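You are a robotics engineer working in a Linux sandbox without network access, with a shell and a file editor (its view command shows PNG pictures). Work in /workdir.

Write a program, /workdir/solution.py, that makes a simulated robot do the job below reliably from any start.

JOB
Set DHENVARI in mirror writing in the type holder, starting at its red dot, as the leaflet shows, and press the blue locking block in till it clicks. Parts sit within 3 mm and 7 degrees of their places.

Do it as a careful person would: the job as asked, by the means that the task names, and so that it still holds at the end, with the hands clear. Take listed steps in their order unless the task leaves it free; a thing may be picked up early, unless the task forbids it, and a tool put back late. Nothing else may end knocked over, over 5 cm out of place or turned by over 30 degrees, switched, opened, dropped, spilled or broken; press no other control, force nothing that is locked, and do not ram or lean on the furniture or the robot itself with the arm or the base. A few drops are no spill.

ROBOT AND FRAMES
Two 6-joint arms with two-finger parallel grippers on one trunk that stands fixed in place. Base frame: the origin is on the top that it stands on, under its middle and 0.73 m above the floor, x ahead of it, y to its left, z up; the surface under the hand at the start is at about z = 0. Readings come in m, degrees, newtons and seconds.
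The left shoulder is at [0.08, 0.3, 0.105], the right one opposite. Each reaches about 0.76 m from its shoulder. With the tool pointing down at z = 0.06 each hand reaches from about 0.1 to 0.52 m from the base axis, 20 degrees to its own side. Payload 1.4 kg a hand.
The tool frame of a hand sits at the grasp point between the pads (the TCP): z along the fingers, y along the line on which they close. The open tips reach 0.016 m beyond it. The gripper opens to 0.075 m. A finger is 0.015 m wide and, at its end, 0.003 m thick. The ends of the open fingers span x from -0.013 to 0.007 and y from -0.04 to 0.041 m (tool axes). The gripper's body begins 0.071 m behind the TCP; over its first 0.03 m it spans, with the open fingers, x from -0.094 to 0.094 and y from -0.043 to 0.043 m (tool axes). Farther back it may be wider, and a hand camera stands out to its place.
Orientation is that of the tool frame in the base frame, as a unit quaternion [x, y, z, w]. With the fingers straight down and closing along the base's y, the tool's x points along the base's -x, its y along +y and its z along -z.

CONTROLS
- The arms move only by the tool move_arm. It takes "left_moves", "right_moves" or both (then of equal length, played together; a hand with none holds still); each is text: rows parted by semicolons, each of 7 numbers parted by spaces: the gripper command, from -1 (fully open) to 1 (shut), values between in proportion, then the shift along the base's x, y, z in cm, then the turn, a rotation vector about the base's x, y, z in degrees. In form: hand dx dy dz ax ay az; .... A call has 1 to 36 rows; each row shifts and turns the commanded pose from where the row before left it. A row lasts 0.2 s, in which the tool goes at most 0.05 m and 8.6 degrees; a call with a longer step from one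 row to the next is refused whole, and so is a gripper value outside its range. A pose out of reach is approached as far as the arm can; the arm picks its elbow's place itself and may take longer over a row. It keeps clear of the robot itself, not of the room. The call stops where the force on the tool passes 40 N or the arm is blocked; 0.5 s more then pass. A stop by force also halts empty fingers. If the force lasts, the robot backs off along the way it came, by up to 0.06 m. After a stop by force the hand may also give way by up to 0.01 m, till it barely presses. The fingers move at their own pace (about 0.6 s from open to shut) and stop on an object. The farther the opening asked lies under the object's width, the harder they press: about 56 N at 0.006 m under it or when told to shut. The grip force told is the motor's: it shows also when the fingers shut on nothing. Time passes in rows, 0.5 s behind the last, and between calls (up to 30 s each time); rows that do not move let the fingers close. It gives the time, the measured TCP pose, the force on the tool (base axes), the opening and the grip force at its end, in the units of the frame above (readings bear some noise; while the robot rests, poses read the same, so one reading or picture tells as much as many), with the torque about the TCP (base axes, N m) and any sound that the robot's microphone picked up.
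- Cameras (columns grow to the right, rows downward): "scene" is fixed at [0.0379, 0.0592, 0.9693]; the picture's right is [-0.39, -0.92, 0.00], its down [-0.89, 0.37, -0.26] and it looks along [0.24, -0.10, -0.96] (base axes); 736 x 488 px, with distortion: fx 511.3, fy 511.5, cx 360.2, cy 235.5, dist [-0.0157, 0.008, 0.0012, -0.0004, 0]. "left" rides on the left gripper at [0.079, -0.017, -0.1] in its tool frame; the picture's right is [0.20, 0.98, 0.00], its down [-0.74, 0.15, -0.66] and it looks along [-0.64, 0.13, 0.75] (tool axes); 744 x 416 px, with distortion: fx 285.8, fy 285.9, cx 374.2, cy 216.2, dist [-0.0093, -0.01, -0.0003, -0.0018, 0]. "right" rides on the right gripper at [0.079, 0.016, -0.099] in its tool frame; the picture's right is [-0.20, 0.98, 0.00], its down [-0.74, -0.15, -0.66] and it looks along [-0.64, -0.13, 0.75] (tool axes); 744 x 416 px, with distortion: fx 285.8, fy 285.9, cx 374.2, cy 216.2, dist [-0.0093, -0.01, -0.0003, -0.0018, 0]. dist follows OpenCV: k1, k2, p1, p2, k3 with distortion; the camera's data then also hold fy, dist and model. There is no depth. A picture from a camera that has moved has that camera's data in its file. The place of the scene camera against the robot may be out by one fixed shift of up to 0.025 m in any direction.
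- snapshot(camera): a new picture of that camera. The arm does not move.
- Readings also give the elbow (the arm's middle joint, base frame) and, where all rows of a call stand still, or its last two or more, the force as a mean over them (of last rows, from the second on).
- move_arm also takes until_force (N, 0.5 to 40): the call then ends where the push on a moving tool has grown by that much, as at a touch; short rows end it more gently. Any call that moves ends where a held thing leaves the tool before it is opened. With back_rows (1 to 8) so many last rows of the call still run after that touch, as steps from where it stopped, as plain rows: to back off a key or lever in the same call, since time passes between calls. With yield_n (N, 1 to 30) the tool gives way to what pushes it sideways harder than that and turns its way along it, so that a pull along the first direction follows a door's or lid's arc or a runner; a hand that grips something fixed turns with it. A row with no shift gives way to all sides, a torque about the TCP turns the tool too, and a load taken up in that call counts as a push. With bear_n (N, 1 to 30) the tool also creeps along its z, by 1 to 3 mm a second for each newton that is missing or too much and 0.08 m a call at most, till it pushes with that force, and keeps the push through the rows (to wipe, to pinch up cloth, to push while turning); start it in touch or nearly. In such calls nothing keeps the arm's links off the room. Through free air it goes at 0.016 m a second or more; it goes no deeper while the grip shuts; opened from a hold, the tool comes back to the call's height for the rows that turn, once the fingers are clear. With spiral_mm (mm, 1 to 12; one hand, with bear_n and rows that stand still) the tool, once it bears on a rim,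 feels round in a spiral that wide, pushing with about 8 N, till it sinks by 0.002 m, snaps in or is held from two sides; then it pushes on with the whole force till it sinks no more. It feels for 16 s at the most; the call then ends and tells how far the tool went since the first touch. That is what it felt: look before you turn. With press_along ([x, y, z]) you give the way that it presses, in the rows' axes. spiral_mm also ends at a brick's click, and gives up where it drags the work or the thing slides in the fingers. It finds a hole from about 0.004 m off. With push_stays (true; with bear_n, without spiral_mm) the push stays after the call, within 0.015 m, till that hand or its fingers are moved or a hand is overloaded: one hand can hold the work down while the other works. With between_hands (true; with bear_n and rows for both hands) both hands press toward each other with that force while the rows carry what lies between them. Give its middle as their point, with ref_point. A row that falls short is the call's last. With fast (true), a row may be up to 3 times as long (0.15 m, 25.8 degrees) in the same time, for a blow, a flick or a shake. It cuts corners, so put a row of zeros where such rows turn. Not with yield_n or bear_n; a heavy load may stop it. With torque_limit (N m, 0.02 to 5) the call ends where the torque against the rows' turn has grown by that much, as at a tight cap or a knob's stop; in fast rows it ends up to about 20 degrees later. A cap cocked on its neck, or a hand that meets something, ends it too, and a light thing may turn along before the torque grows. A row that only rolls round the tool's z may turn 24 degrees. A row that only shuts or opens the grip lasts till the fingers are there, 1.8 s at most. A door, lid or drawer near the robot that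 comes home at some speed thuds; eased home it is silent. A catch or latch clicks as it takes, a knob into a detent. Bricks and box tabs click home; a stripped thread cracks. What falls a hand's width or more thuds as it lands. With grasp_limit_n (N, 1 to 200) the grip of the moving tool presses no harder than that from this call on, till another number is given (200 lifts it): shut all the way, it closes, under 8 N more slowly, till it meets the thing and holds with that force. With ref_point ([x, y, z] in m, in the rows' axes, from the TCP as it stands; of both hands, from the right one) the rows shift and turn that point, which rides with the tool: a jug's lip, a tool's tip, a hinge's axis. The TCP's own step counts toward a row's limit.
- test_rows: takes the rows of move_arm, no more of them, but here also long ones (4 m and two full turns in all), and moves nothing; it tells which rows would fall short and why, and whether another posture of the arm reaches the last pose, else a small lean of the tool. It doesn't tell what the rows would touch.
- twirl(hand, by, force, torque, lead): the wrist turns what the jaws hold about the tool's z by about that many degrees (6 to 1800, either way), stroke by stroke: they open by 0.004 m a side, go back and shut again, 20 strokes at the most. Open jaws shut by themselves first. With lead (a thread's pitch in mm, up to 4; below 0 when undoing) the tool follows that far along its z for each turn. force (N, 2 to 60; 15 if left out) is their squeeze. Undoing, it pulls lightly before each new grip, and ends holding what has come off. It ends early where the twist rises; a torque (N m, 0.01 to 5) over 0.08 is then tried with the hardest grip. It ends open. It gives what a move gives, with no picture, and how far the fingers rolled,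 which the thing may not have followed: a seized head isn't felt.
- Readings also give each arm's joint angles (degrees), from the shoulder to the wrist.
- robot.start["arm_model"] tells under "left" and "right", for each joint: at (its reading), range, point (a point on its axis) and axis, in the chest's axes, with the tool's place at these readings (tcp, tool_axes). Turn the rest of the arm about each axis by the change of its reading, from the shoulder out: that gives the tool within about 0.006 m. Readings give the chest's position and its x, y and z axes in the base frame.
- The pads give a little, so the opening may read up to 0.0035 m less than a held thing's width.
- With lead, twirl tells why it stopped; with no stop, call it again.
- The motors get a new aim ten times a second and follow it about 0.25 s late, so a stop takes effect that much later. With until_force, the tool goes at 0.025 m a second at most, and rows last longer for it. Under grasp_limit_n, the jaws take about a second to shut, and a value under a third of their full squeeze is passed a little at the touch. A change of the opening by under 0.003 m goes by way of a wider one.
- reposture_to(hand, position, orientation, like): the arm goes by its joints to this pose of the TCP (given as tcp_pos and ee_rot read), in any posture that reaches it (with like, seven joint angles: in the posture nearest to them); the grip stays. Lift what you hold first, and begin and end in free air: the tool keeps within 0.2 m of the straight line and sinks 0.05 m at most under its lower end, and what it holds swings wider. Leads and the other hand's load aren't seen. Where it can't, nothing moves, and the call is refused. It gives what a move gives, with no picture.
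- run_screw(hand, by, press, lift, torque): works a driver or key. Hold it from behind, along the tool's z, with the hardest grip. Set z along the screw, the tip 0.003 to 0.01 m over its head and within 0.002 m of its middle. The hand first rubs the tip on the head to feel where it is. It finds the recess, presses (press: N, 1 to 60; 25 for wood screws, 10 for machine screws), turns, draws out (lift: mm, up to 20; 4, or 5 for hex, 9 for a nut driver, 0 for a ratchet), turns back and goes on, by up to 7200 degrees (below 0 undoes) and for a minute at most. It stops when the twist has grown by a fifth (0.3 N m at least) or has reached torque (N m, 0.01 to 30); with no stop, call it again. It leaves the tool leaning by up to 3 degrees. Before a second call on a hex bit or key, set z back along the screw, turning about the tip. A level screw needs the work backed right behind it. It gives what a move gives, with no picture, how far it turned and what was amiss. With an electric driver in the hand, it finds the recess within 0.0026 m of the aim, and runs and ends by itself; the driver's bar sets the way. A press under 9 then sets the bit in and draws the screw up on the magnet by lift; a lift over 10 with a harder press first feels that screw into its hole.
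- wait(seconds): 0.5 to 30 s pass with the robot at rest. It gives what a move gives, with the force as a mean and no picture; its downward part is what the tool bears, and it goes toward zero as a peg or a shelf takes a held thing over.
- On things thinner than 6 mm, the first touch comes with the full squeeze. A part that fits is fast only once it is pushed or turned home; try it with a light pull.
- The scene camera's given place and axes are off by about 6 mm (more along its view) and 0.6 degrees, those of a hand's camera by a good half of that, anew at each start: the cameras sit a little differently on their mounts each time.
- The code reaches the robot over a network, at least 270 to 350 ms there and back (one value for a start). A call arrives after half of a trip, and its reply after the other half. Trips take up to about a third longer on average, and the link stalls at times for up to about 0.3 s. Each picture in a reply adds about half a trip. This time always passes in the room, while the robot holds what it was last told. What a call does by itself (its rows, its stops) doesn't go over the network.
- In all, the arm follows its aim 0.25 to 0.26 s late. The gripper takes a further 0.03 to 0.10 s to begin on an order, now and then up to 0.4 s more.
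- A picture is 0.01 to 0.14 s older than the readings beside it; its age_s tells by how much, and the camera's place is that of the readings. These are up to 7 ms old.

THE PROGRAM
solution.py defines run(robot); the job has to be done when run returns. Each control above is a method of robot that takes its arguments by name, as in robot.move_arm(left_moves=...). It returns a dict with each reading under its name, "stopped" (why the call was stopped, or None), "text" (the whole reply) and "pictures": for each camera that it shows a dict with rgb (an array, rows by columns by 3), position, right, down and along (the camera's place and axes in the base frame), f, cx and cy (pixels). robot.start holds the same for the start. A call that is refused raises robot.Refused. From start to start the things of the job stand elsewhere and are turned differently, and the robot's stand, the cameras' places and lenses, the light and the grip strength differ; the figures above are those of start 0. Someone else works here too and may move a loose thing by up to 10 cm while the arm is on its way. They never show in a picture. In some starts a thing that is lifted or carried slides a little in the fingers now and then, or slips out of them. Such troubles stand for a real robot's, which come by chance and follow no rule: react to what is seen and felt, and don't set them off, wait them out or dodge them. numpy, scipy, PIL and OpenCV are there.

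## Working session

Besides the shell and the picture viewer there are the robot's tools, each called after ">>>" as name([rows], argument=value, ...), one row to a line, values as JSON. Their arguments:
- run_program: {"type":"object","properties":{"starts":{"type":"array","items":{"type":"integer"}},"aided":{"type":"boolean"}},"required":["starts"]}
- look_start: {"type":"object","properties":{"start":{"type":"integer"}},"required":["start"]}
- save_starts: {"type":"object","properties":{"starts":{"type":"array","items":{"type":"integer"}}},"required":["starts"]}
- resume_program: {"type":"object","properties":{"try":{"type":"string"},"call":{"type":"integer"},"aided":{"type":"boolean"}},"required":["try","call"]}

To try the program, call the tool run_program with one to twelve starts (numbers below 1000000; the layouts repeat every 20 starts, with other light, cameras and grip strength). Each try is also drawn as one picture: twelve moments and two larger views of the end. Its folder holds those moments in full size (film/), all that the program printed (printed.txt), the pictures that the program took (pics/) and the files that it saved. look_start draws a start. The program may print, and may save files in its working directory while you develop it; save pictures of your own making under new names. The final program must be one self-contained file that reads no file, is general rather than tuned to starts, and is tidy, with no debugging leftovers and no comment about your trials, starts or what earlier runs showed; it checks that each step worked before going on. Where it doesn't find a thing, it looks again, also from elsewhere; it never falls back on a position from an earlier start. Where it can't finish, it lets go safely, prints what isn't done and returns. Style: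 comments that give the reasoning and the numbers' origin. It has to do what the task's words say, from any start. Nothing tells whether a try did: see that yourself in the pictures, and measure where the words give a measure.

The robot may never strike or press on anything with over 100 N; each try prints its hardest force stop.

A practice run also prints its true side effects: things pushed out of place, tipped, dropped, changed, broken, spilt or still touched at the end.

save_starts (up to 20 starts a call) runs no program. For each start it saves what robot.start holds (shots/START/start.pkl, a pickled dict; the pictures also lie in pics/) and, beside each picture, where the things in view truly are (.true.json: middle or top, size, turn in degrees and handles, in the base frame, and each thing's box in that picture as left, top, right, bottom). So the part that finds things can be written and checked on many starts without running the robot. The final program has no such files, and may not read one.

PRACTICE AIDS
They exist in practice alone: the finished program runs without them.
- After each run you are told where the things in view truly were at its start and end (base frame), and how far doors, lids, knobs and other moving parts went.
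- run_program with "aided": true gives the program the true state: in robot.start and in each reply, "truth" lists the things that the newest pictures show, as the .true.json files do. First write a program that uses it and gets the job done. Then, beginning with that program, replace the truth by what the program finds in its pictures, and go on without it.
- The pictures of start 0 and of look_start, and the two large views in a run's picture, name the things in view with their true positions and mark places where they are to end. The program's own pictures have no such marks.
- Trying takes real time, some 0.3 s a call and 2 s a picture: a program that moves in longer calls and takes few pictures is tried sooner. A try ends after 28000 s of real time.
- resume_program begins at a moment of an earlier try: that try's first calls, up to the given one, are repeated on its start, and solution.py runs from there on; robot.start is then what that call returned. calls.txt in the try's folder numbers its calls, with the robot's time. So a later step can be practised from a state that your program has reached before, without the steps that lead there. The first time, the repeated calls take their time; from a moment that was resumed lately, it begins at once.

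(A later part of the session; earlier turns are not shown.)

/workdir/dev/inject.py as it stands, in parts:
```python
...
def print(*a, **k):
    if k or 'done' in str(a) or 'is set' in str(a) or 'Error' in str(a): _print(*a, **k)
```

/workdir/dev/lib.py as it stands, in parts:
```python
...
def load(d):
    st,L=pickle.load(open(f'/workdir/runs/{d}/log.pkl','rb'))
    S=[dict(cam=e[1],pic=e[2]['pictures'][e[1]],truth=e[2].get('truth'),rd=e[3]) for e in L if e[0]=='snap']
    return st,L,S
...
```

>>> run_program(starts=[44,47,50,51,52,56,57,59,53,40,42,46])

```text
start 44: the program ran to its end; ended at 654 s after 289 calls; force stops 0; side effects: none; picture: runs/013_start44/film.png
truly, at the start (base frame, m): letter d slug middle [0.221, 0.225, 0.024], turned 18.0 degrees; letter h slug middle [0.286, 0.223, 0.024], turned -90.0 degrees; letter e slug middle [0.458, -0.031, 0.024], turned -176.0 degrees; letter n slug middle [0.332, 0.28, 0.024], turned -20.0 degrees; letter v slug middle [0.26, -0.248, 0.024], turned 75.0 degrees; letter a slug middle [0.378, 0.324, 0.024], turned -46.0 degrees; letter r slug middle [0.419, -0.19, 0.024], turned 164.0 degrees; letter i slug middle [0.227, 0.052, 0.024], turned -70.0 degrees; locking block middle [0.417, -0.081, 0.023], turned -138.0 degrees; blue t-shirt middle [0.605, -0.292, 0.044]; type kit board middle [0.343, 0.105, 0.018], turned -90.0 degrees; letter o slug middle [0.368, -0.09, 0.024], turned -90.0 degrees; type holder middle [0.348, 0.105, 0.023], turned -90.0 degrees; letter s slug middle [0.288, -0.045, 0.024], turned -96.0 degrees; orange polishing cloth middle [0.566, 0.551, 0.021]; leaflet middle [0.6, 0.04, 0.133], turned -88.0 degrees
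truly, at the end (base frame, m): letter d slug middle [0.303, 0.047, 0.036], turned -90.0 degrees; letter h slug middle [0.303, 0.062, 0.036], turned 90.0 degrees; letter e slug middle [0.303, 0.076, 0.036], turned -90.0 degrees; letter n slug middle [0.303, 0.09, 0.036], turned -90.0 degrees; letter v slug middle [0.304, 0.105, 0.036], turned -90.0 degrees; letter a slug middle [0.303, 0.12, 0.036], turned -90.0 degrees; letter r slug middle [0.303, 0.135, 0.036], turned -90.0 degrees; letter i slug middle [0.304, 0.145, 0.036], turned -90.0 degrees; locking block middle [0.303, 0.16, 0.035], turned -90.0 degrees; orange polishing cloth middle [0.566, 0.551, 0.021]; type holder middle [0.348, 0.105, 0.023], turned -90.0 degrees; type kit board middle [0.343, 0.105, 0.018], turned -90.0 degrees; blue t-shirt middle [0.605, -0.292, 0.044]; letter o slug middle [0.368, -0.09, 0.024], turned -90.0 degrees; letter s slug middle [0.288, -0.045, 0.024], turned -96.0 degrees
DHENVARI is set, and the block has clicked in.

start 47: the program ran to its end; ended at 616 s after 271 calls; force stops 0; side effects: none; picture: runs/013_start47/film.png
truly, at the start (base frame, m): letter d slug middle [0.239, 0.027, 0.024], turned -103.0 degrees; letter h slug middle [0.273, 0.397, 0.024], turned -126.0 degrees; letter e slug middle [0.197, 0.153, 0.012], turned -155.0 degrees; letter n slug middle [0.418, -0.216, 0.024], turned -133.0 degrees; letter v slug middle [0.191, 0.061, 0.012], turned 3.0 degrees; letter a slug middle [0.45, 0.371, 0.024], turned 2.0 degrees; letter r slug middle [0.302, -0.22, 0.024], turned 51.0 degrees; letter i slug middle [0.405, 0.311, 0.024], turned -167.0 degrees; locking block middle [0.272, -0.086, 0.023], turned -117.0 degrees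; type kit board middle [0.343, 0.105, 0.018], turned -90.0 degrees; blue t-shirt middle [0.605, -0.292, 0.044]; type holder middle [0.348, 0.105, 0.023], turned -90.0 degrees; letter o slug middle [0.368, -0.09, 0.024], turned -90.0 degrees; letter s slug middle [0.288, -0.045, 0.024], turned -96.0 degrees; orange polishing cloth middle [0.566, 0.551, 0.021]; leaflet middle [0.604, 0.033, 0.133], turned -89.0 degrees
truly, at the end (base frame, m): letter d slug middle [0.303, 0.047, 0.036], turned -90.0 degrees; letter h slug middle [0.303, 0.062, 0.036], turned 90.0 degrees; letter e slug middle [0.303, 0.076, 0.036], turned -90.0 degrees; letter n slug middle [0.303, 0.09, 0.036], turned -90.0 degrees; letter v slug middle [0.303, 0.105, 0.036], turned -90.0 degrees; letter a slug middle [0.303, 0.12, 0.036], turned -90.0 degrees; letter r slug middle [0.303, 0.135, 0.036], turned -90.0 degrees; letter i slug middle [0.303, 0.145, 0.036], turned 90.0 degrees; locking block middle [0.303, 0.16, 0.035], turned -90.0 degrees; orange polishing cloth middle [0.566, 0.551, 0.021]; type holder middle [0.348, 0.105, 0.023], turned -90.0 degrees; type kit board middle [0.343, 0.105, 0.018], turned -90.0 degrees; blue t-shirt middle [0.605, -0.292, 0.044]; letter o slug middle [0.368, -0.09, 0.024], turned -90.0 degrees; letter s slug middle [0.288, -0.045, 0.024], turned -96.0 degrees
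DHENVARI is set, and the block has clicked in.

start 50: the program ran to its end; ended at 744 s after 317 calls; force stops 0; side effects: none; picture: runs/013_start50/film.png
truly, at the start (base frame, m): letter d slug middle [0.226, 0.249, 0.024], turned -50.0 degrees; letter h slug middle [0.222, 0.168, 0.024], turned -53.0 degrees; letter e slug middle [0.357, -0.149, 0.024], turned 17.0 degrees; letter n slug middle [0.351, 0.179, 0.024], turned -64.0 degrees; letter v slug middle [0.322, -0.132, 0.024], turned -153.0 degrees; letter a slug middle [0.222, 0.213, 0.024], turned -158.0 degrees; letter r slug middle [0.185, -0.201, 0.007], turned -79.0 degrees; letter i slug middle [0.387, 0.319, 0.024], turned -158.0 degrees; locking block middle [0.34, -0.271, 0.023], turned 141.0 degrees; letter o slug middle [0.368, -0.19, 0.024], turned -90.0 degrees; letter s slug middle [0.288, -0.145, 0.024], turned -96.0 degrees; blue t-shirt middle [0.605, -0.392, 0.044]; orange polishing cloth middle [0.566, 0.451, 0.021]; leaflet middle [0.613, 0.091, 0.133], turned -93.0 degrees; type kit board middle [0.343, 0.005, 0.018], turned -90.0 degrees; type holder middle [0.348, 0.005, 0.023], turned -90.0 degrees
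truly, at the end (base frame, m): letter d slug middle [0.303, -0.052, 0.036], turned -90.0 degrees; letter h slug middle [0.303, -0.038, 0.036], turned -90.0 degrees; letter e slug middle [0.303, -0.024, 0.036], turned -90.0 degrees; letter n slug middle [0.303, -0.01, 0.036], turned -90.0 degrees; letter v slug middle [0.302, 0.005, 0.036], turned -90.0 degrees; letter a slug middle [0.303, 0.02, 0.036], turned -90.0 degrees; letter r slug middle [0.303, 0.035, 0.036], turned -90.0 degrees; letter i slug middle [0.303, 0.045, 0.036], turned 90.0 degrees; locking block middle [0.303, 0.06, 0.035], turned -90.0 degrees; orange polishing cloth middle [0.566, 0.451, 0.021]; letter o slug middle [0.368, -0.19, 0.024], turned -90.0 degrees; letter s slug middle [0.288, -0.145, 0.024], turned -96.0 degrees; blue t-shirt middle [0.605, -0.392, 0.044]
DHENVARI is set, and the block has clicked in.

start 51: the program ran to its end; ended at 581 s after 258 calls; force stops 0; side effects: none; picture: runs/013_start51/film.png
truly, at the start (base frame, m): letter d slug middle [0.236, -0.016, 0.024], turned -5.0 degrees; letter h slug middle [0.441, 0.293, 0.024], turned 2.0 degrees; letter e slug middle [0.22, 0.158, 0.024], turned -174.0 degrees; letter n slug middle [0.4, -0.254, 0.024], turned 160.0 degrees; letter v slug middle [0.224, -0.151, 0.024], turned -150.0 degrees; letter a slug middle [0.316, 0.313, 0.024], turned -152.0 degrees; letter r slug middle [0.443, -0.162, 0.024], turned 161.0 degrees; letter i slug middle [0.189, 0.096, 0.012], turned -95.0 degrees; locking block middle [0.243, -0.25, 0.023], turned -66.0 degrees; letter o slug middle [0.368, -0.19, 0.024], turned -90.0 degrees; letter s slug middle [0.288, -0.145, 0.024], turned -96.0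 degrees; blue t-shirt middle [0.605, -0.392, 0.044]; orange polishing cloth middle [0.566, 0.451, 0.021]; leaflet middle [0.614, 0.09, 0.133], turned -85.0 degrees; type kit board middle [0.343, 0.005, 0.018], turned -90.0 degrees; type holder middle [0.348, 0.005, 0.023], turned -90.0 degrees
truly, at the end (base frame, m): letter d slug middle [0.303, -0.052, 0.036], turned -90.0 degrees; letter h slug middle [0.303, -0.038, 0.036], turned -90.0 degrees; letter e slug middle [0.303, -0.024, 0.036], turned -90.0 degrees; letter n slug middle [0.303, -0.01, 0.036], turned -90.0 degrees; letter v slug middle [0.303, 0.005, 0.036], turned -90.0 degrees; letter a slug middle [0.303, 0.02, 0.036], turned -90.0 degrees; letter r slug middle [0.303, 0.035, 0.036], turned -90.0 degrees; letter i slug middle [0.303, 0.045, 0.036], turned -90.0 degrees; locking block middle [0.303, 0.06, 0.035], turned 90.0 degrees; orange polishing cloth middle [0.566, 0.451, 0.021]; letter o slug middle [0.368, -0.19, 0.024], turned -90.0 degrees; letter s slug middle [0.288, -0.145, 0.024], turned -96.0 degrees; blue t-shirt middle [0.605, -0.392, 0.044]
DHENVARI is set, and the block has clicked in.

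start 52: the program ran to its end; ended at 701 s after 308 calls; force stops 0; side effects: none; picture: runs/013_start52/film.png
truly, at the start (base frame, m): letter d slug middle [0.404, -0.034, 0.024], turned 85.0 degrees; letter h slug middle [0.452, 0.364, 0.024], turned 137.0 degrees; letter e slug middle [0.25, 0.231, 0.024], turned -43.0 degrees; letter n slug middle [0.237, 0.124, 0.024], turned -155.0 degrees; letter v slug middle [0.339, -0.132, 0.024], turned -108.0 degrees; letter a slug middle [0.322, 0.317, 0.024], turned -86.0 degrees; letter r slug middle [0.192, 0.113, 0.012], turned 102.0 degrees; letter i slug middle [0.406, 0.319, 0.024], turned -91.0 degrees; locking block middle [0.449, -0.06, 0.023], turned 178.0 degrees; type kit board middle [0.343, 0.105, 0.018], turned -90.0 degrees; blue t-shirt middle [0.605, -0.292, 0.044]; type holder middle [0.348, 0.105, 0.023], turned -90.0 degrees; letter o slug middle [0.368, -0.09, 0.024], turned -90.0 degrees; letter s slug middle [0.288, -0.045, 0.024], turned -96.0 degrees; leaflet middle [0.59, 0.051, 0.133], turned -91.0 degrees; orange polishing cloth middle [0.566, 0.551, 0.021]
truly, at the end (base frame, m): letter d slug middle [0.303, 0.047, 0.036], turned -90.0 degrees; letter h slug middle [0.303, 0.062, 0.036], turned -90.0 degrees; letter e slug middle [0.304, 0.076, 0.036], turned -90.0 degrees; letter n slug middle [0.303, 0.09, 0.036], turned 90.0 degrees; letter v slug middle [0.303, 0.105, 0.036], turned -90.0 degrees; letter a slug middle [0.303, 0.12, 0.036], turned -90.0 degrees; letter r slug middle [0.303, 0.135, 0.036], turned -90.0 degrees; letter i slug middle [0.303, 0.145, 0.036], turned -90.0 degrees; locking block middle [0.303, 0.16, 0.035], turned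 91.0 degrees; orange polishing cloth middle [0.566, 0.551, 0.021]; type holder middle [0.348, 0.105, 0.023], turned -90.0 degrees; type kit board middle [0.343, 0.105, 0.018], turned -90.0 degrees; blue t-shirt middle [0.605, -0.292, 0.044]; letter o slug middle [0.368, -0.09, 0.024], turned -90.0 degrees; letter s slug middle [0.288, -0.045, 0.024], turned -96.0 degrees
D: it does not show where it was
H: it lies otherwise than it looked
DHENVARI is set, and the block has clicked in.

start 56: the program ran to its end; ended at 1196 s after 460 calls; force stops 0; side effects: none; picture: runs/013_start56/film.png
truly, at the start (base frame, m): letter d slug middle [0.217, 0.161, 0.024], turned -149.0 degrees; letter h slug middle [0.435, 0.396, 0.024], turned -25.0 degrees; letter e slug middle [0.174, 0.021, 0.006], turned 83.0 degrees; letter n slug middle [0.315, -0.177, 0.024], turned 103.0 degrees; letter v slug middle [0.444, -0.033, 0.024], turned -127.0 degrees; letter a slug middle [0.391, 0.413, 0.024], turned -13.0 degrees; letter r slug middle [0.246, -0.091, 0.024], turned -67.0 degrees; letter i slug middle [0.446, 0.216, 0.024], turned 176.0 degrees; locking block middle [0.196, -0.177, 0.01], turned -79.0 degrees; type kit board middle [0.343, 0.105, 0.018], turned -90.0 degrees; blue t-shirt middle [0.605, -0.292, 0.044]; type holder middle [0.348, 0.105, 0.023], turned -90.0 degrees; letter o slug middle [0.368, -0.09, 0.024], turned -90.0 degrees; letter s slug middle [0.288, -0.045, 0.024], turned -96.0 degrees; orange polishing cloth middle [0.566, 0.551, 0.021]; leaflet middle [0.601, 0.03, 0.133], turned -93.0 degrees
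truly, at the end (base frame, m): letter d slug middle [0.303, 0.048, 0.036], turned -90.0 degrees; letter h slug middle [0.303, 0.062, 0.036], turned -90.0 degrees; letter e slug middle [0.303, 0.076, 0.036], turned -90.0 degrees; letter n slug middle [0.303, 0.09, 0.036], turned -90.0 degrees; letter v slug middle [0.303, 0.105, 0.036], turned -90.0 degrees; letter a slug middle [0.304, 0.12, 0.036], turned -90.0 degrees; letter r slug middle [0.304, 0.135, 0.036], turned -90.0 degrees; letter i slug middle [0.304, 0.145, 0.036], turned 90.0 degrees; locking block middle [0.304, 0.16, 0.035], turned -90.0 degrees; orange polishing cloth middle [0.566, 0.551, 0.021]; type holder middle [0.349, 0.105, 0.023], turned -90.0 degrees; blue t-shirt middle [0.605, -0.292, 0.044]; type kit board middle [0.343, 0.105, 0.018], turned -90.0 degrees; letter o slug middle [0.368, -0.09, 0.024], turned -90.0 degrees; letter s slug middle [0.288, -0.045, 0.024], turned -96.0 degrees
D: the left arm was stopped: stopped in row 9 (left hand): the held thing left the tool; the commanded pose is now the measured one
D: the fingers do not get round it
E: the left arm was stopped: stopped in row 13 (left hand): the held thing left the tool; the commanded pose is now the measured one
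block: it does not show where it was
DHENVARI is set, and the block has clicked in.

start 57: the program ran to its end; ended at 849 s after 340 calls; force stops 0; side effects: none; picture: runs/013_start57/film.png
truly, at the start (base frame, m): letter d slug middle [0.348, 0.328, 0.024], turned -112.0 degrees; letter h slug middle [0.176, 0.119, 0.008], turned -130.0 degrees; letter e slug middle [0.191, 0.202, 0.006], turned -21.0 degrees; letter n slug middle [0.258, 0.151, 0.024], turned 158.0 degrees; letter v slug middle [0.255, -0.296, 0.024], turned 0.0 degrees; letter a slug middle [0.194, 0.048, 0.012], turned 114.0 degrees; letter r slug middle [0.388, -0.274, 0.024], turned 133.0 degrees; letter i slug middle [0.305, 0.208, 0.024], turned 158.0 degrees; locking block middle [0.285, -0.295, 0.023], turned 97.0 degrees; letter o slug middle [0.368, -0.19, 0.024], turned -90.0 degrees; letter s slug middle [0.288, -0.145, 0.024], turned -96.0 degrees; blue t-shirt middle [0.605, -0.392, 0.044]; orange polishing cloth middle [0.566, 0.451, 0.021]; type kit board middle [0.343, 0.005, 0.018], turned -90.0 degrees; type holder middle [0.348, 0.005, 0.023], turned -90.0 degrees; leaflet middle [0.605, -0.019, 0.133], turned -89.0 degrees
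truly, at the end (base frame, m): letter d slug middle [0.303, -0.052, 0.036], turned -90.0 degrees; letter h slug middle [0.303, -0.038, 0.036], turned 90.0 degrees; letter e slug middle [0.303, -0.024, 0.036], turned -90.0 degrees; letter n slug middle [0.303, -0.01, 0.036], turned 90.0 degrees; letter v slug middle [0.303, 0.005, 0.036], turned -90.0 degrees; letter a slug middle [0.303, 0.02, 0.036], turned -90.0 degrees; letter r slug middle [0.302, 0.035, 0.036], turned -90.0 degrees; letter i slug middle [0.303, 0.045, 0.036], turned 90.0 degrees; locking block middle [0.303, 0.06, 0.035], turned -90.0 degrees; letter o slug middle [0.368, -0.19, 0.024], turned -90.0 degrees; orange polishing cloth middle [0.566, 0.451, 0.021]; letter s slug middle [0.288, -0.145, 0.024], turned -96.0 degrees; blue t-shirt middle [0.605, -0.392, 0.044]
DHENVARI is set, and the block has clicked in.

start 59: the program ran to its end; ended at 620 s after 271 calls; force stops 0; side effects: none; picture: runs/013_start59/film.png
truly, at the start (base frame, m): letter d slug middle [0.311, 0.449, 0.024], turned 19.0 degrees; letter h slug middle [0.198, 0.144, 0.012], turned -15.0 degrees; letter e slug middle [0.447, 0.294, 0.024], turned 109.0 degrees; letter n slug middle [0.26, -0.184, 0.024], turned -96.0 degrees; letter v slug middle [0.311, 0.285, 0.024], turned -72.0 degrees; letter a slug middle [0.409, 0.402, 0.024], turned -111.0 degrees; letter r slug middle [0.366, 0.001, 0.024], turned 77.0 degrees; letter i slug middle [0.207, 0.108, 0.012], turned -4.0 degrees; locking block middle [0.338, -0.173, 0.023], turned -47.0 degrees; type kit board middle [0.343, 0.155, 0.018], turned -90.0 degrees; type holder middle [0.348, 0.155, 0.023], turned -90.0 degrees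; blue t-shirt middle [0.605, -0.242, 0.044]; leaflet middle [0.597, 0.113, 0.133], turned -91.0 degrees; letter o slug middle [0.368, -0.04, 0.024], turned -90.0 degrees; letter s slug middle [0.288, 0.005, 0.024], turned -96.0 degrees; orange polishing cloth middle [0.566, 0.601, 0.021]
truly, at the end (base frame, m): letter d slug middle [0.303, 0.097, 0.036], turned -90.0 degrees; letter h slug middle [0.303, 0.112, 0.036], turned -90.0 degrees; letter e slug middle [0.303, 0.126, 0.036], turned -90.0 degrees; letter n slug middle [0.303, 0.14, 0.036], turned -90.0 degrees; letter v slug middle [0.303, 0.155, 0.036], turned -90.0 degrees; letter a slug middle [0.303, 0.17, 0.036], turned -90.0 degrees; letter r slug middle [0.303, 0.185, 0.036], turned -90.0 degrees; letter i slug middle [0.303, 0.195, 0.036], turned -90.0 degrees; locking block middle [0.303, 0.21, 0.035], turned -89.0 degrees; type holder middle [0.348, 0.155, 0.023], turned -90.0 degrees; orange polishing cloth middle [0.566, 0.601, 0.021]; type kit board middle [0.343, 0.155, 0.018], turned -90.0 degrees; blue t-shirt middle [0.605, -0.242, 0.044]; letter o slug middle [0.368, -0.04, 0.024], turned -90.0 degrees
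DHENVARI is set, and the block has clicked in.

start 53: the program ran to its end; ended at 772 s after 320 calls; force stops 0; side effects: none; picture: runs/013_start53/film.png
truly, at the start (base frame, m): letter d slug middle [0.165, 0.109, 0.024], turned 176.0 degrees; letter h slug middle [0.228, 0.202, 0.024], turned 47.0 degrees; letter e slug middle [0.183, -0.165, 0.024], turned -60.0 degrees; letter n slug middle [0.182, -0.129, 0.024], turned -13.0 degrees; letter v slug middle [0.187, 0.041, 0.024], turned -156.0 degrees; letter a slug middle [0.339, 0.265, 0.024], turned -147.0 degrees; letter r slug middle [0.369, -0.236, 0.024], turned 82.0 degrees; letter i slug middle [0.384, 0.14, 0.024], turned 110.0 degrees; locking block middle [0.268, -0.36, 0.023], turned -168.0 degrees; letter o slug middle [0.318, -0.24, 0.024], turned -90.0 degrees; orange polishing cloth middle [0.516, 0.401, 0.021]; letter s slug middle [0.238, -0.195, 0.024], turned -96.0 degrees; blue t-shirt middle [0.555, -0.442, 0.044]; leaflet middle [0.573, 0.087, 0.133], turned -92.0 degrees; type kit board middle [0.293, -0.045, 0.018], turned -90.0 degrees; type holder middle [0.298, -0.045, 0.023], turned -90.0 degrees
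truly, at the end (base frame, m): letter d slug middle [0.253, -0.103, 0.036], turned -90.0 degrees; letter h slug middle [0.253, -0.088, 0.036], turned -90.0 degrees; letter e slug middle [0.253, -0.074, 0.036], turned -90.0 degrees; letter n slug middle [0.253, -0.06, 0.036], turned -90.0 degrees; letter v slug middle [0.253, -0.045, 0.036], turned -90.0 degrees; letter a slug middle [0.253, -0.03, 0.036], turned -90.0 degrees; letter r slug middle [0.253, -0.015, 0.036], turned -90.0 degrees; letter i slug middle [0.253, -0.005, 0.036], turned 90.0 degrees; locking block middle [0.253, 0.01, 0.035], turned -90.0 degrees; letter o slug middle [0.318, -0.24, 0.024], turned -90.0 degrees; orange polishing cloth middle [0.516, 0.401, 0.021]; letter s slug middle [0.238, -0.195, 0.024], turned -96.0 degrees; blue t-shirt middle [0.555, -0.442, 0.044]; type holder middle [0.298, -0.045, 0.023], turned -90.0 degrees; type kit board middle [0.293, -0.045, 0.018], turned -90.0 degrees
V: the left arm was stopped: stopped in row 8 (left hand): the held thing left the tool; the commanded pose is now the measured one
DHENVARI is set, and the block has clicked in.

start 40: the program ran to its end; ended at 1009 s after 389 calls; force stops 0; side effects: none; picture: runs/013_start40/film.png
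truly, at the start (base frame, m): letter d slug middle [0.362, 0.147, 0.024], turned 37.0 degrees; letter h slug middle [0.418, 0.313, 0.024], turned 100.0 degrees; letter e slug middle [0.194, 0.063, 0.01], turned 145.0 degrees; letter n slug middle [0.349, -0.223, 0.024], turned -136.0 degrees; letter v slug middle [0.227, 0.14, 0.024], turned -51.0 degrees; letter a slug middle [0.425, 0.227, 0.024], turned -21.0 degrees; letter r slug middle [0.384, -0.281, 0.024], turned -158.0 degrees; letter i slug middle [0.199, -0.129, 0.012], turned -27.0 degrees; locking block middle [0.329, -0.153, 0.023], turned 34.0 degrees; letter o slug middle [0.368, -0.19, 0.024], turned -90.0 degrees; letter s slug middle [0.288, -0.145, 0.024], turned -96.0 degrees; blue t-shirt middle [0.605, -0.392, 0.044]; orange polishing cloth middle [0.566, 0.451, 0.021]; type kit board middle [0.343, 0.005, 0.018], turned -90.0 degrees; type holder middle [0.348, 0.005, 0.023], turned -90.0 degrees; leaflet middle [0.609, -0.046, 0.133], turned -84.0 degrees
truly, at the end (base frame, m): letter d slug middle [0.303, -0.052, 0.036], turned -90.0 degrees; letter h slug middle [0.303, -0.038, 0.036], turned -90.0 degrees; letter e slug middle [0.303, -0.024, 0.036], turned -90.0 degrees; letter n slug middle [0.303, -0.01, 0.036], turned -90.0 degrees; letter v slug middle [0.303, 0.005, 0.036], turned -90.0 degrees; letter a slug middle [0.303, 0.02, 0.036], turned -90.0 degrees; letter r slug middle [0.303, 0.035, 0.036], turned -90.0 degrees; letter i slug middle [0.303, 0.045, 0.036], turned -90.0 degrees; locking block middle [0.303, 0.06, 0.035], turned 91.0 degrees; orange polishing cloth middle [0.566, 0.451, 0.021]; letter o slug middle [0.368, -0.19, 0.024], turned -90.0 degrees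; letter s slug middle [0.288, -0.145, 0.024], turned -96.0 degrees; blue t-shirt middle [0.605, -0.392, 0.044]
H: the left arm was stopped: stopped in row 17 (left hand): the held thing left the tool; the commanded pose is now the measured one
V: it has slipped out of the fingers
DHENVARI is set, and the block has clicked in.

start 42: the program ran to its end; ended at 782 s after 319 calls; force stops 0; side effects: none; picture: runs/013_start42/film.png
truly, at the start (base frame, m): letter d slug middle [0.187, 0.341, 0.007], turned -15.0 degrees; letter h slug middle [0.379, 0.422, 0.024], turned -56.0 degrees; letter e slug middle [0.226, 0.201, 0.024], turned 92.0 degrees; letter n slug middle [0.258, -0.082, 0.024], turned 97.0 degrees; letter v slug middle [0.411, -0.169, 0.024], turned -7.0 degrees; letter a slug middle [0.244, 0.289, 0.024], turned 177.0 degrees; letter r slug middle [0.19, -0.173, 0.012], turned -12.0 degrees; letter i slug middle [0.224, -0.004, 0.024], turned -59.0 degrees; locking block middle [0.439, -0.033, 0.023], turned -86.0 degrees; type kit board middle [0.343, 0.105, 0.018], turned -90.0 degrees; blue t-shirt middle [0.605, -0.292, 0.044]; type holder middle [0.348, 0.105, 0.023], turned -90.0 degrees; letter o slug middle [0.368, -0.09, 0.024], turned -90.0 degrees; leaflet middle [0.622, 0.18, 0.133], turned -89.0 degrees; letter s slug middle [0.288, -0.045, 0.024], turned -96.0 degrees; orange polishing cloth middle [0.566, 0.551, 0.021]
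truly, at the end (base frame, m): letter d slug middle [0.303, 0.047, 0.036], turned -90.0 degrees; letter h slug middle [0.303, 0.062, 0.036], turned 90.0 degrees; letter e slug middle [0.303, 0.076, 0.036], turned -90.0 degrees; letter n slug middle [0.303, 0.09, 0.036], turned 90.0 degrees; letter v slug middle [0.303, 0.105, 0.036], turned -90.0 degrees; letter a slug middle [0.303, 0.12, 0.036], turned -90.0 degrees; letter r slug middle [0.303, 0.134, 0.036], turned -90.0 degrees; letter i slug middle [0.303, 0.145, 0.036], turned 90.0 degrees; locking block middle [0.303, 0.16, 0.035], turned -89.0 degrees; orange polishing cloth middle [0.566, 0.551, 0.021]; type holder middle [0.348, 0.105, 0.023], turned -90.0 degrees; type kit board middle [0.343, 0.105, 0.018], turned -90.0 degrees; blue t-shirt middle [0.605, -0.292, 0.044]; letter o slug middle [0.368, -0.09, 0.024], turned -90.0 degrees; letter s slug middle [0.288, -0.045, 0.024], turned -96.0 degrees; leaflet middle [0.622, 0.18, 0.133], turned -89.0 degrees
DHENVARI is set, and the block has clicked in.

start 46: the program ran to its end; ended at 915 s after 357 calls; force stops 0; side effects: none; picture: runs/013_start46/film.png
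truly, at the start (base frame, m): letter d slug middle [0.217, 0.294, 0.024], turned 34.0 degrees; letter h slug middle [0.181, 0.103, 0.01], turned 66.0 degrees; letter e slug middle [0.382, 0.318, 0.024], turned -88.0 degrees; letter n slug middle [0.42, -0.145, 0.024], turned 39.0 degrees; letter v slug middle [0.19, 0.006, 0.012], turned 37.0 degrees; letter a slug middle [0.27, 0.22, 0.024], turned 24.0 degrees; letter r slug middle [0.255, -0.276, 0.024], turned -25.0 degrees; letter i slug middle [0.179, -0.059, 0.004], turned -21.0 degrees; locking block middle [0.415, -0.318, 0.023], turned -1.0 degrees; letter o slug middle [0.368, -0.19, 0.024], turned -90.0 degrees; letter s slug middle [0.288, -0.145, 0.024], turned -96.0 degrees; blue t-shirt middle [0.605, -0.392, 0.044]; orange polishing cloth middle [0.566, 0.451, 0.021]; type kit board middle [0.343, 0.005, 0.018], turned -90.0 degrees; type holder middle [0.348, 0.005, 0.023], turned -90.0 degrees; leaflet middle [0.622, 0.03, 0.133], turned -86.0 degrees
truly, at the end (base frame, m): letter d slug middle [0.303, -0.052, 0.036], turned -90.0 degrees; letter h slug middle [0.303, -0.038, 0.036], turned -90.0 degrees; letter e slug middle [0.303, -0.024, 0.036], turned -90.0 degrees; letter n slug middle [0.303, -0.01, 0.036], turned 90.0 degrees; letter v slug middle [0.303, 0.005, 0.036], turned -90.0 degrees; letter a slug middle [0.303, 0.02, 0.036], turned -90.0 degrees; letter r slug middle [0.303, 0.035, 0.036], turned -90.0 degrees; letter i slug middle [0.303, 0.045, 0.036], turned 90.0 degrees; locking block middle [0.303, 0.06, 0.035], turned 90.0 degrees; letter o slug middle [0.368, -0.19, 0.024], turned -90.0 degrees; orange polishing cloth middle [0.566, 0.451, 0.021]; blue t-shirt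 middle [0.605, -0.392, 0.044]; letter s slug middle [0.288, -0.145, 0.024], turned -96.0 degrees
E: it does not show where it was
I: it does not show where it was
DHENVARI is set, and the block has clicked in.
```

```bash
cd /workdir; grep -l "ERROR\|Traceback" runs/013*/log.txt; for s in 56 53 40; do echo == $s; grep -E "SETBACK|PLAN|examined|read|CHECK|EXTRA|gripped" runs/013_start$s/log.txt | cut -c1-210; done; grep -h "cpu" runs/013*/log.txt
```

```text
== 56
65| PLAN D left 1 0. 0.034 0.02 -1 None
72| gripped D 0.02 0.0198 [19.8]
73| SETBACK D the left arm was stopped: stopped in row 9 (left hand): the held thing left the tool; the commanded pose is now the measured one 
74| CHECK [] []
85| examined ? [-58.6  34.7  22. ] (array([14., 20., 24.]), array([-59.5,  33.8,  22. ]), array([0., 1., 0.]), [0.63, 0.82, 0.73, 0.68])
85| read ? [ 0.7 -0.7  0. ] [0. 1. 0.]
93| examined ? [-127.7  -83.9    7. ] (array([14., 20., 24.]), array([-129.6,  -83.9,    7. ]), array([-1.,  0.,  0.]), [0.69, 0.52, 0.75, 0.74])
93| read ? [-1.   0.2  0. ] [-1.  0.  0.]
93| PLAN ? left 2 27. 0.032 0.024 1 (array([-125.,   50.,    0.]), 90, 27)
98| SETBACK D the fingers do not get round it 
98| PLAN ? left 0 -27. 0.022 0.014 1 (array([-65., -50.,  12.]), 210, -27)
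105| gripped ? 0.014 0.0148 [14.8]
119| examined ? [-63.4 -51.8  22. ] (array([14., 20., 24.]), array([-62.4, -50.6,  22. ]), array([0., 1., 0.]), [0.62, 0.76, 0.72, 0.7])
119| read D [-0.9 -0.5 -0. ] [ 0. -1. -0.]
119| PLAN D left 0 -41. 0.029 0.015 1 (array([-65.,  50.,  12.]), 210, 42)
125| gripped D 0.015 0.0146 [14.6]
131| PLAN D left 1 -14. 0.034 0.02 1 None
137| gripped D 0.02 0.0201 [20.1]
149| PLAN H left 1 -14. 0.034 0.02 1 None
155| gripped H 0.02 0.02 [20.]
167| PLAN ? left 1 0. 0.034 0.02 1 (array([-65.,   0.,  12.]), 0, 0)
173| gripped ? 0.02 0.0199 [19.9]
187| examined ? [-64.6   0.8  19. ] (array([14., 20., 24.]), array([-62.8,  -1.2,  19. ]), array([-1.,  0.,  0.]), [0.62, 0.63, 0.74, 0.49])
187| read E [-1. -0. -0.] [-1.  0. -0.]
187| PLAN E left 1 -41. 0.034 0.02 1 (array([-65.,   0.,  12.]), 180, 42)
195| gripped E 0.02 0.02 [20.]
202| PLAN E left 1 0. 0.034 0.02 -1 None
209| gripped E 0.02 0.0202 [20.2]
210| SETBACK E the left arm was stopped: stopped in row 13 (left hand): the held thing left the tool; the commanded pose is now the measured one 
214| CHECK ['D', 'H'] []
224| examined ? [-58.  -35.7  19. ] (array([14., 20., 24.]), array([-57.7, -35.1,  19. ]), array([-1.,  0.,  0.]), [0.45, 0.66, 0.63, 0.54])
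224| read E [-0.5 -0.9 -0. ] [-1.  0. -0.]
224| PLAN E right 2 14. 0.032 0.024 1 (array([-65., -50.,  12.]), 150, 14)
235| gripped E 0.024 0.0236 [23.6]
241| PLAN E right 1 -41. 0.034 0.02 1 (array([-65.,  50.,  12.]), 180, 42)
247| gripped E 0.02 0.0198 [19.8]
253| PLAN E left 1 14. 0.034 0.02 -1 None
260| gripped E 0.02 0.0202 [20.2]
272| PLAN N right 1 -14. 0.034 0.02 -1 None
279| gripped N 0.02 0.0201 [20.1]
291| PLAN V right 0 14. 0.028 0.014 1 (array([-65.,   0.,  12.]), 180, 14)
299| gripped V 0.014 0.0144 [14.4]
305| PLAN V left 1 0. 0.034 0.02 -1 None
314| gripped V 0.02 0.0201 [20.1]
328| PLAN A left 1 0. 0.034 0.02 -1 None
338| gripped A 0.02 0.0201 [20.1]
350| PLAN R left 1 -14. 0.034 0.02 1 None
360| gripped R 0.02 0.0202 [20.2]
372| PLAN I left 1 -14. 0.034 0.02 1 None
378| gripped I 0.02 0.0199 [19.9]
399| examined block [-106.9 -281.8   10. ] (array([18., 20., 21.]), array([-106.6, -282.2,   10. ]), array([0., 1., 0.]), [0.53, 0.8, 0.79, 0.78])
399| read block [-1.  -0.2 -0. ] [ 0. -1. -0.]
399| PLAN block right 0 14. 0.025 0.018 1 (array([-125., -250.,    0.]), 0, 14)
405| gripped block 0.018 0.0181 [18.1]
411| PLAN block left 0 -41. 0.032 0.018 1 (array([-65.,   0.,  12.]), 180, 42)
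420| gripped block 0.018 0.0183 [18.3]
427| PLAN block left 1 0. 0.034 0.02 1 None
435| SETBACK block it does not show where it was 
435| PLAN block left 1 0. 0.034 0.02 1 None
443| gripped block 0.02 0.0198 [19.8]
453| EXTRA {'heard': 'snap'}
459| CHECK ['D', 'H', 'E', 'N', 'V', 'A', 'R', 'I', 'block'] []
== 53
63| PLAN D right 1 0. 0.034 0.02 1 None
73| gripped D 0.02 0.02 [20.]
85| PLAN H left 1 -14. 0.034 0.02 1 None
92| gripped H 0.02 0.0199 [19.9]
104| PLAN E right 1 0. 0.034 0.02 1 None
111| gripped E 0.02 0.02 [20.]
123| PLAN N right 1 0. 0.034 0.02 -1 None
131| gripped N 0.02 0.02 [20.]
149| PLAN V left 1 0. 0.034 0.02 -1 None
156| gripped V 0.02 0.0198 [19.8]
157| SETBACK V the left arm was stopped: stopped in row 8 (left hand): the held thing left the tool; the commanded pose is now the measured one 
161| CHECK ['D', 'H', 'E', 'N'] []
171| examined ? [-16.2 121.9  22. ] (array([14., 20., 24.]), array([-16.7, 121.3,  22. ]), array([0., 1., 0.]), [0.63, 0.69, 0.76, 0.7])
171| read V [ 0.8 -0.6  0. ] [ 0. -1.  0.]
171| PLAN V left 2 0. 0.038 0.024 1 (array([-20., 150.,  12.]), 270, 0)
177| gripped V 0.024 0.0238 [23.8]
183| PLAN V left 0 41. 0.028 0.014 1 (array([-65.,  50.,  12.]), 300, -42)
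189| gripped V 0.014 0.0145 [14.5]
196| PLAN V right 1 0. 0.034 0.02 -1 None
203| gripped V 0.02 0.02 [20.]
217| PLAN A left 0 0. 0.03 0.016 1 (array([ 25., 150.,  12.]), 0, 0)
224| gripped A 0.016 0.0159 [15.9]
230| PLAN A left 1 0. 0.034 0.02 -1 None
236| gripped A 0.02 0.0203 [20.3]
248| PLAN R right 1 0. 0.034 0.02 -1 None
255| gripped R 0.02 0.0199 [19.9]
267| PLAN I left 1 0. 0.034 0.02 -1 None
274| gripped I 0.02 0.0201 [20.1]
295| examined block [  16.1 -315.5   22. ] (array([18., 20., 21.]), array([  15.2, -315.2,   22.5]), array([0., 0., 1.]), [0.77, 0.72, 0.83, 0.82])
295| read block [0. 0. 1.] [0. 0. 1.]
295| PLAN block right 1 0. 0.034 0.02 -1 None
301| gripped block 0.02 0.0201 [20.1]
313| EXTRA {'heard': 'snap'}
319| CHECK ['D', 'H', 'E', 'N', 'V', 'A', 'R', 'I', 'block'] []
== 40
66| PLAN D left 1 0. 0.034 0.02 -1 None
72| gripped D 0.02 0.02 [20.]
84| PLAN H left 1 0. 0.034 0.02 -1 None
90| gripped H 0.02 0.02 [20.]
91| SETBACK H the left arm was stopped: stopped in row 17 (left hand): the held thing left the tool; the commanded pose is now the measured one 
95| CHECK ['D'] []
107| examined ? [-109.2   57.5   10. ] (array([14., 20., 24.]), array([-108.2,   58.7,   10. ]), array([0., 1., 0.]), [0.57, 0.46, 0.66, 0.49])
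107| read E [-0.6 -0.8 -0. ] [ 0. -1. -0.]
115| examined ? [ 74.1 172.9  19. ] (array([14., 20., 24.]), array([ 73.9, 172. ,  19. ]), array([-1.,  0.,  0.]), [0.73, 0.58, 0.56, 0.65])
115| read H [-1. -0. -0.] [ 1.  0. -0.]
115| PLAN H left 1 0. 0.034 0.02 1 (array([ 25., 150.,  12.]), 0, 0)
121| gripped H 0.02 0.0199 [19.9]
127| PLAN H right 1 -41. 0.034 0.02 1 (array([-65.,   0.,  12.]), 150, 42)
136| gripped H 0.02 0.0199 [19.9]
142| PLAN H right 1 0. 0.034 0.02 -1 None
148| gripped H 0.02 0.02 [20.]
160| PLAN E left 0 14. 0.027 0.013 1 (array([-65.,   0.,  12.]), 210, 14)
169| gripped E 0.013 0.0128 [12.8]
175| PLAN E right 0 -41. 0.027 0.013 1 (array([-65.,   0.,  12.]), 150, 42)
184| gripped E 0.013 0.0128 [12.8]
190| PLAN E left 1 0. 0.034 0.02 -1 None
197| gripped E 0.02 0.0199 [19.9]
209| PLAN N right 1 0. 0.034 0.02 -1 None
216| gripped N 0.02 0.0201 [20.1]
228| PLAN V left 1 0. 0.034 0.02 -1 None
235| gripped V 0.02 0.0203 [20.3]
236| SETBACK V it has slipped out of the fingers 
239| CHECK ['D', 'H', 'E', 'N'] []
249| examined ? [24.5 40.3 41. ] (array([14., 20., 24.]), array([24.2, 40.8, 41. ]), array([-1.,  0.,  0.]), [0.64, 0.74, 0.71, 0.74])
249| read V [1.  0.2 0. ] [1. 0. 0.]
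249| PLAN V left 1 0. 0.034 0.02 1 (array([-65.,   0.,  12.]), 210, 0)
255| gripped V 0.02 0.02 [20.]
261| PLAN V right 1 -41. 0.034 0.02 1 (array([-65.,   0.,  12.]), 150, 42)
270| gripped V 0.02 0.0199 [19.9]
276| PLAN V right 1 0. 0.034 0.02 -1 None
282| gripped V 0.02 0.0201 [20.1]
294| PLAN A left 1 -14. 0.034 0.02 1 None
303| gripped A 0.02 0.0202 [20.2]
315| PLAN R right 1 0. 0.034 0.02 -1 None
322| gripped R 0.02 0.02 [20.]
334| PLAN I right 1 0. 0.034 0.02 -1 None
342| gripped I 0.02 0.0196 [19.6]
364| examined block [  26.  -158.5   22.5] (array([18., 20., 21.]), array([  25.9, -158.4,   22.5]), array([0., 0., 1.]), [0.71, 0.75, 0.81, 0.88])
364| read block [0. 0. 1.] [0. 0. 1.]
364| PLAN block right 1 0. 0.034 0.02 -1 None
372| gripped block 0.02 0.0202 [20.3 20.2]
382| EXTRA {'heard': 'snap'}
388| CHECK ['D', 'H', 'E', 'N', 'V', 'A', 'R', 'I', 'block'] []
389| cpu 230.5747
319| cpu 142.1106
289| cpu 81.1436
357| cpu 187.0215
271| cpu 78.5764
317| cpu 132.2927
258| cpu 65.3411
308| cpu 93.8084
320| cpu 114.4245
460| cpu 280.3172
340| cpu 162.4317
271| cpu 67.27
```

View /workdir/runs/013_start56/film.png

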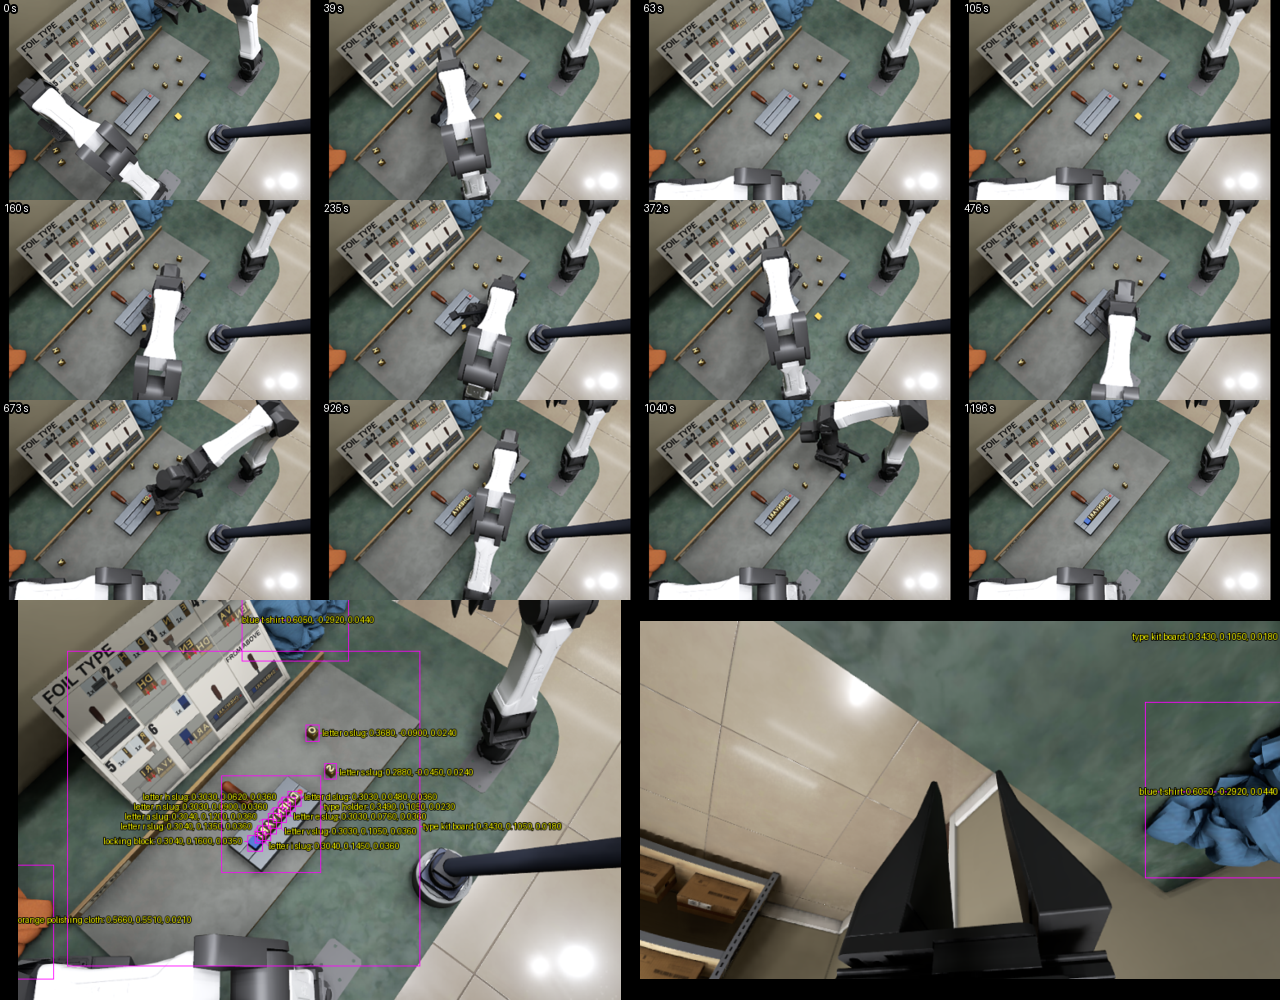

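```bash
cd /workdir; export OMP_NUM_THREADS=1; ls runs/013_start56; python - <<'E'
import pickle,glob,numpy as np
for d in sorted(glob.glob('runs/0*_start*')):
    try: start,rec=pickle.load(open(d+'/rec.pkl','rb'))
    except Exception: continue
    H=[(t['centre'],t['yaw']) for r in rec for t in (r[2].get('truth') or []) if t['name']=='type holder']
    if H:
        c=np.array([h[0] for h in H]);y=np.array([h[1] for h in H])
        if np.ptp(c,axis=0).max()>0.0004 or np.ptp(y)>0: print(d[5:],np.round((c.min(0)-c[0])*1e3,1),np.round((c.max(0)-c[0])*1e3,1),y.min(),y.max())
E
grep -E "locate" runs/013_start56/log.txt | awk '{print $1,$3,$4}' | tr '\n' ';' | cut -c1-3000
```

```text
calls.txt
film
film.png
log.txt
looks.pkl
pics
printed.txt
rec.pkl
solution.py
008_start5 [-7.  0.  0.] [ 0. 10.  0.] -90.0 -89.0
009_start16 [ 0. -1.  0.] [0. 0. 0.] -90.0 -90.0
009_start2 [ 0. -1.  0.] [1. 0. 0.] -90.0 -90.0
009_start7 [ 0. -1.  0.] [1. 0. 0.] -90.0 -90.0
011_start1014 [ 0. -2.  0.] [2. 0. 0.] -91.0 -90.0
011_start1019 [-1.  0.  0.] [0. 0. 0.] -90.0 -89.0
012_start1027 [ 0. -1.  0.] [0. 0. 0.] -90.0 -90.0
012_start1031 [ 0. -1.  0.] [1. 0. 0.] -90.0 -90.0
2| right 0.82;5| right 0.81;7| right 0.81;9| right 0.75;11| right 0.77;13| right 0.79;16| left 0.79;18| left 0.81;20| left 0.78;22| left 0.75;24| left 0.79;26| left 0.77;28| left 0.81;30| left 0.8;32| left 0.85;35| right 0.84;37| right 0.84;40| left 0.82;42| left 0.81;44| left 0.82;47| right 0.85;49| right 0.82;51| right 0.79;54| left 0.8;56| left 0.79;58| left 0.74;60| left 0.84;62| left 0.83;65| right 0.85;68| left 0.76;71| left 0.75;77| left 0.83;79| left 0.8;81| left 0.76;83| left 0.76;85| left 0.73;87| left 0.85;89| left 0.74;91| left 0.84;93| left 0.81;95| left 0.81;98| left 0.82;101| left 0.73;104| left 0.75;107| left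 0.79;111| left 0.79;113| left 0.67;115| left 0.86;117| left 0.75;119| left 0.73;121| left 0.72;124| left 0.78;127| left 0.83;131| left 0.83;133| left 0.77;136| left 0.73;139| left 0.74;141| left 0.76;149| left 0.8;151| left 0.78;154| left 0.85;157| left 0.75;159| left 0.75;167| left 0.8;169| left 0.79;172| left 0.75;175| left 0.79;179| left 0.76;181| left 0.75;183| left 0.8;185| left 0.8;187| left 0.74;189| left 0.75;192| left 0.77;194| left 0.75;198| left 0.84;202| left 0.84;205| left 0.78;208| left 0.76;214| left 0.83;216| left 0.82;218| left 0.81;220| left 0.7;222| left 0.81;224| left 0.83;227| right 0.79;230| right 0.81;232| right 0.81;234| right 0.81;237| right 0.8;241| right 0.79;243| right 0.67;246| right 0.74;249| right 0.84;253| right 0.84;256| left 0.84;259| left 0.83;262| left 0.8;264| left 0.79;272| left 0.77;275| right 0.83;278| right 0.81;281| right 0.78;283| right 0.81;291| right 0.77;293| right 0.8;296| right 0.82;298| right 0.82;301| right 0.8;305| right 0.82;308| left 0.82;311| left 0.74;313| left 0.77;316| left 0.79;318| left 0.77;328| left 0.78;330| left 0.76;333| left 0.8;335| left 0.82;337| left 0.83;340| left 0.79;342| left 0.78;350| left 0.8;352| left 0.82;355| left None;357| left 0.8;359| left 0.8;362| left 0.8;364| left 0.8;372| left 0.78;374| left 0.77;377| left 0.84;380| left 0.81;382| left 0.77;390| left 0.79;393| right 0.83;395| right 0.83;397| right 0.74;399| right 0.75;401| right 0.84;404| right 0.84;407| right 0.84;411| right 0.84;414| left 0.8;417| left 0.82;419| left 0.83;423| left 0.85;427| left 0.85;429| left 0.81;432| left 0.78;435| left 0.8;437| left 0.8;440| left 0.78;442| left 0.79;445| left 0.77;447| left 0.75;457| left 0.76;459| left 0.83;
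```

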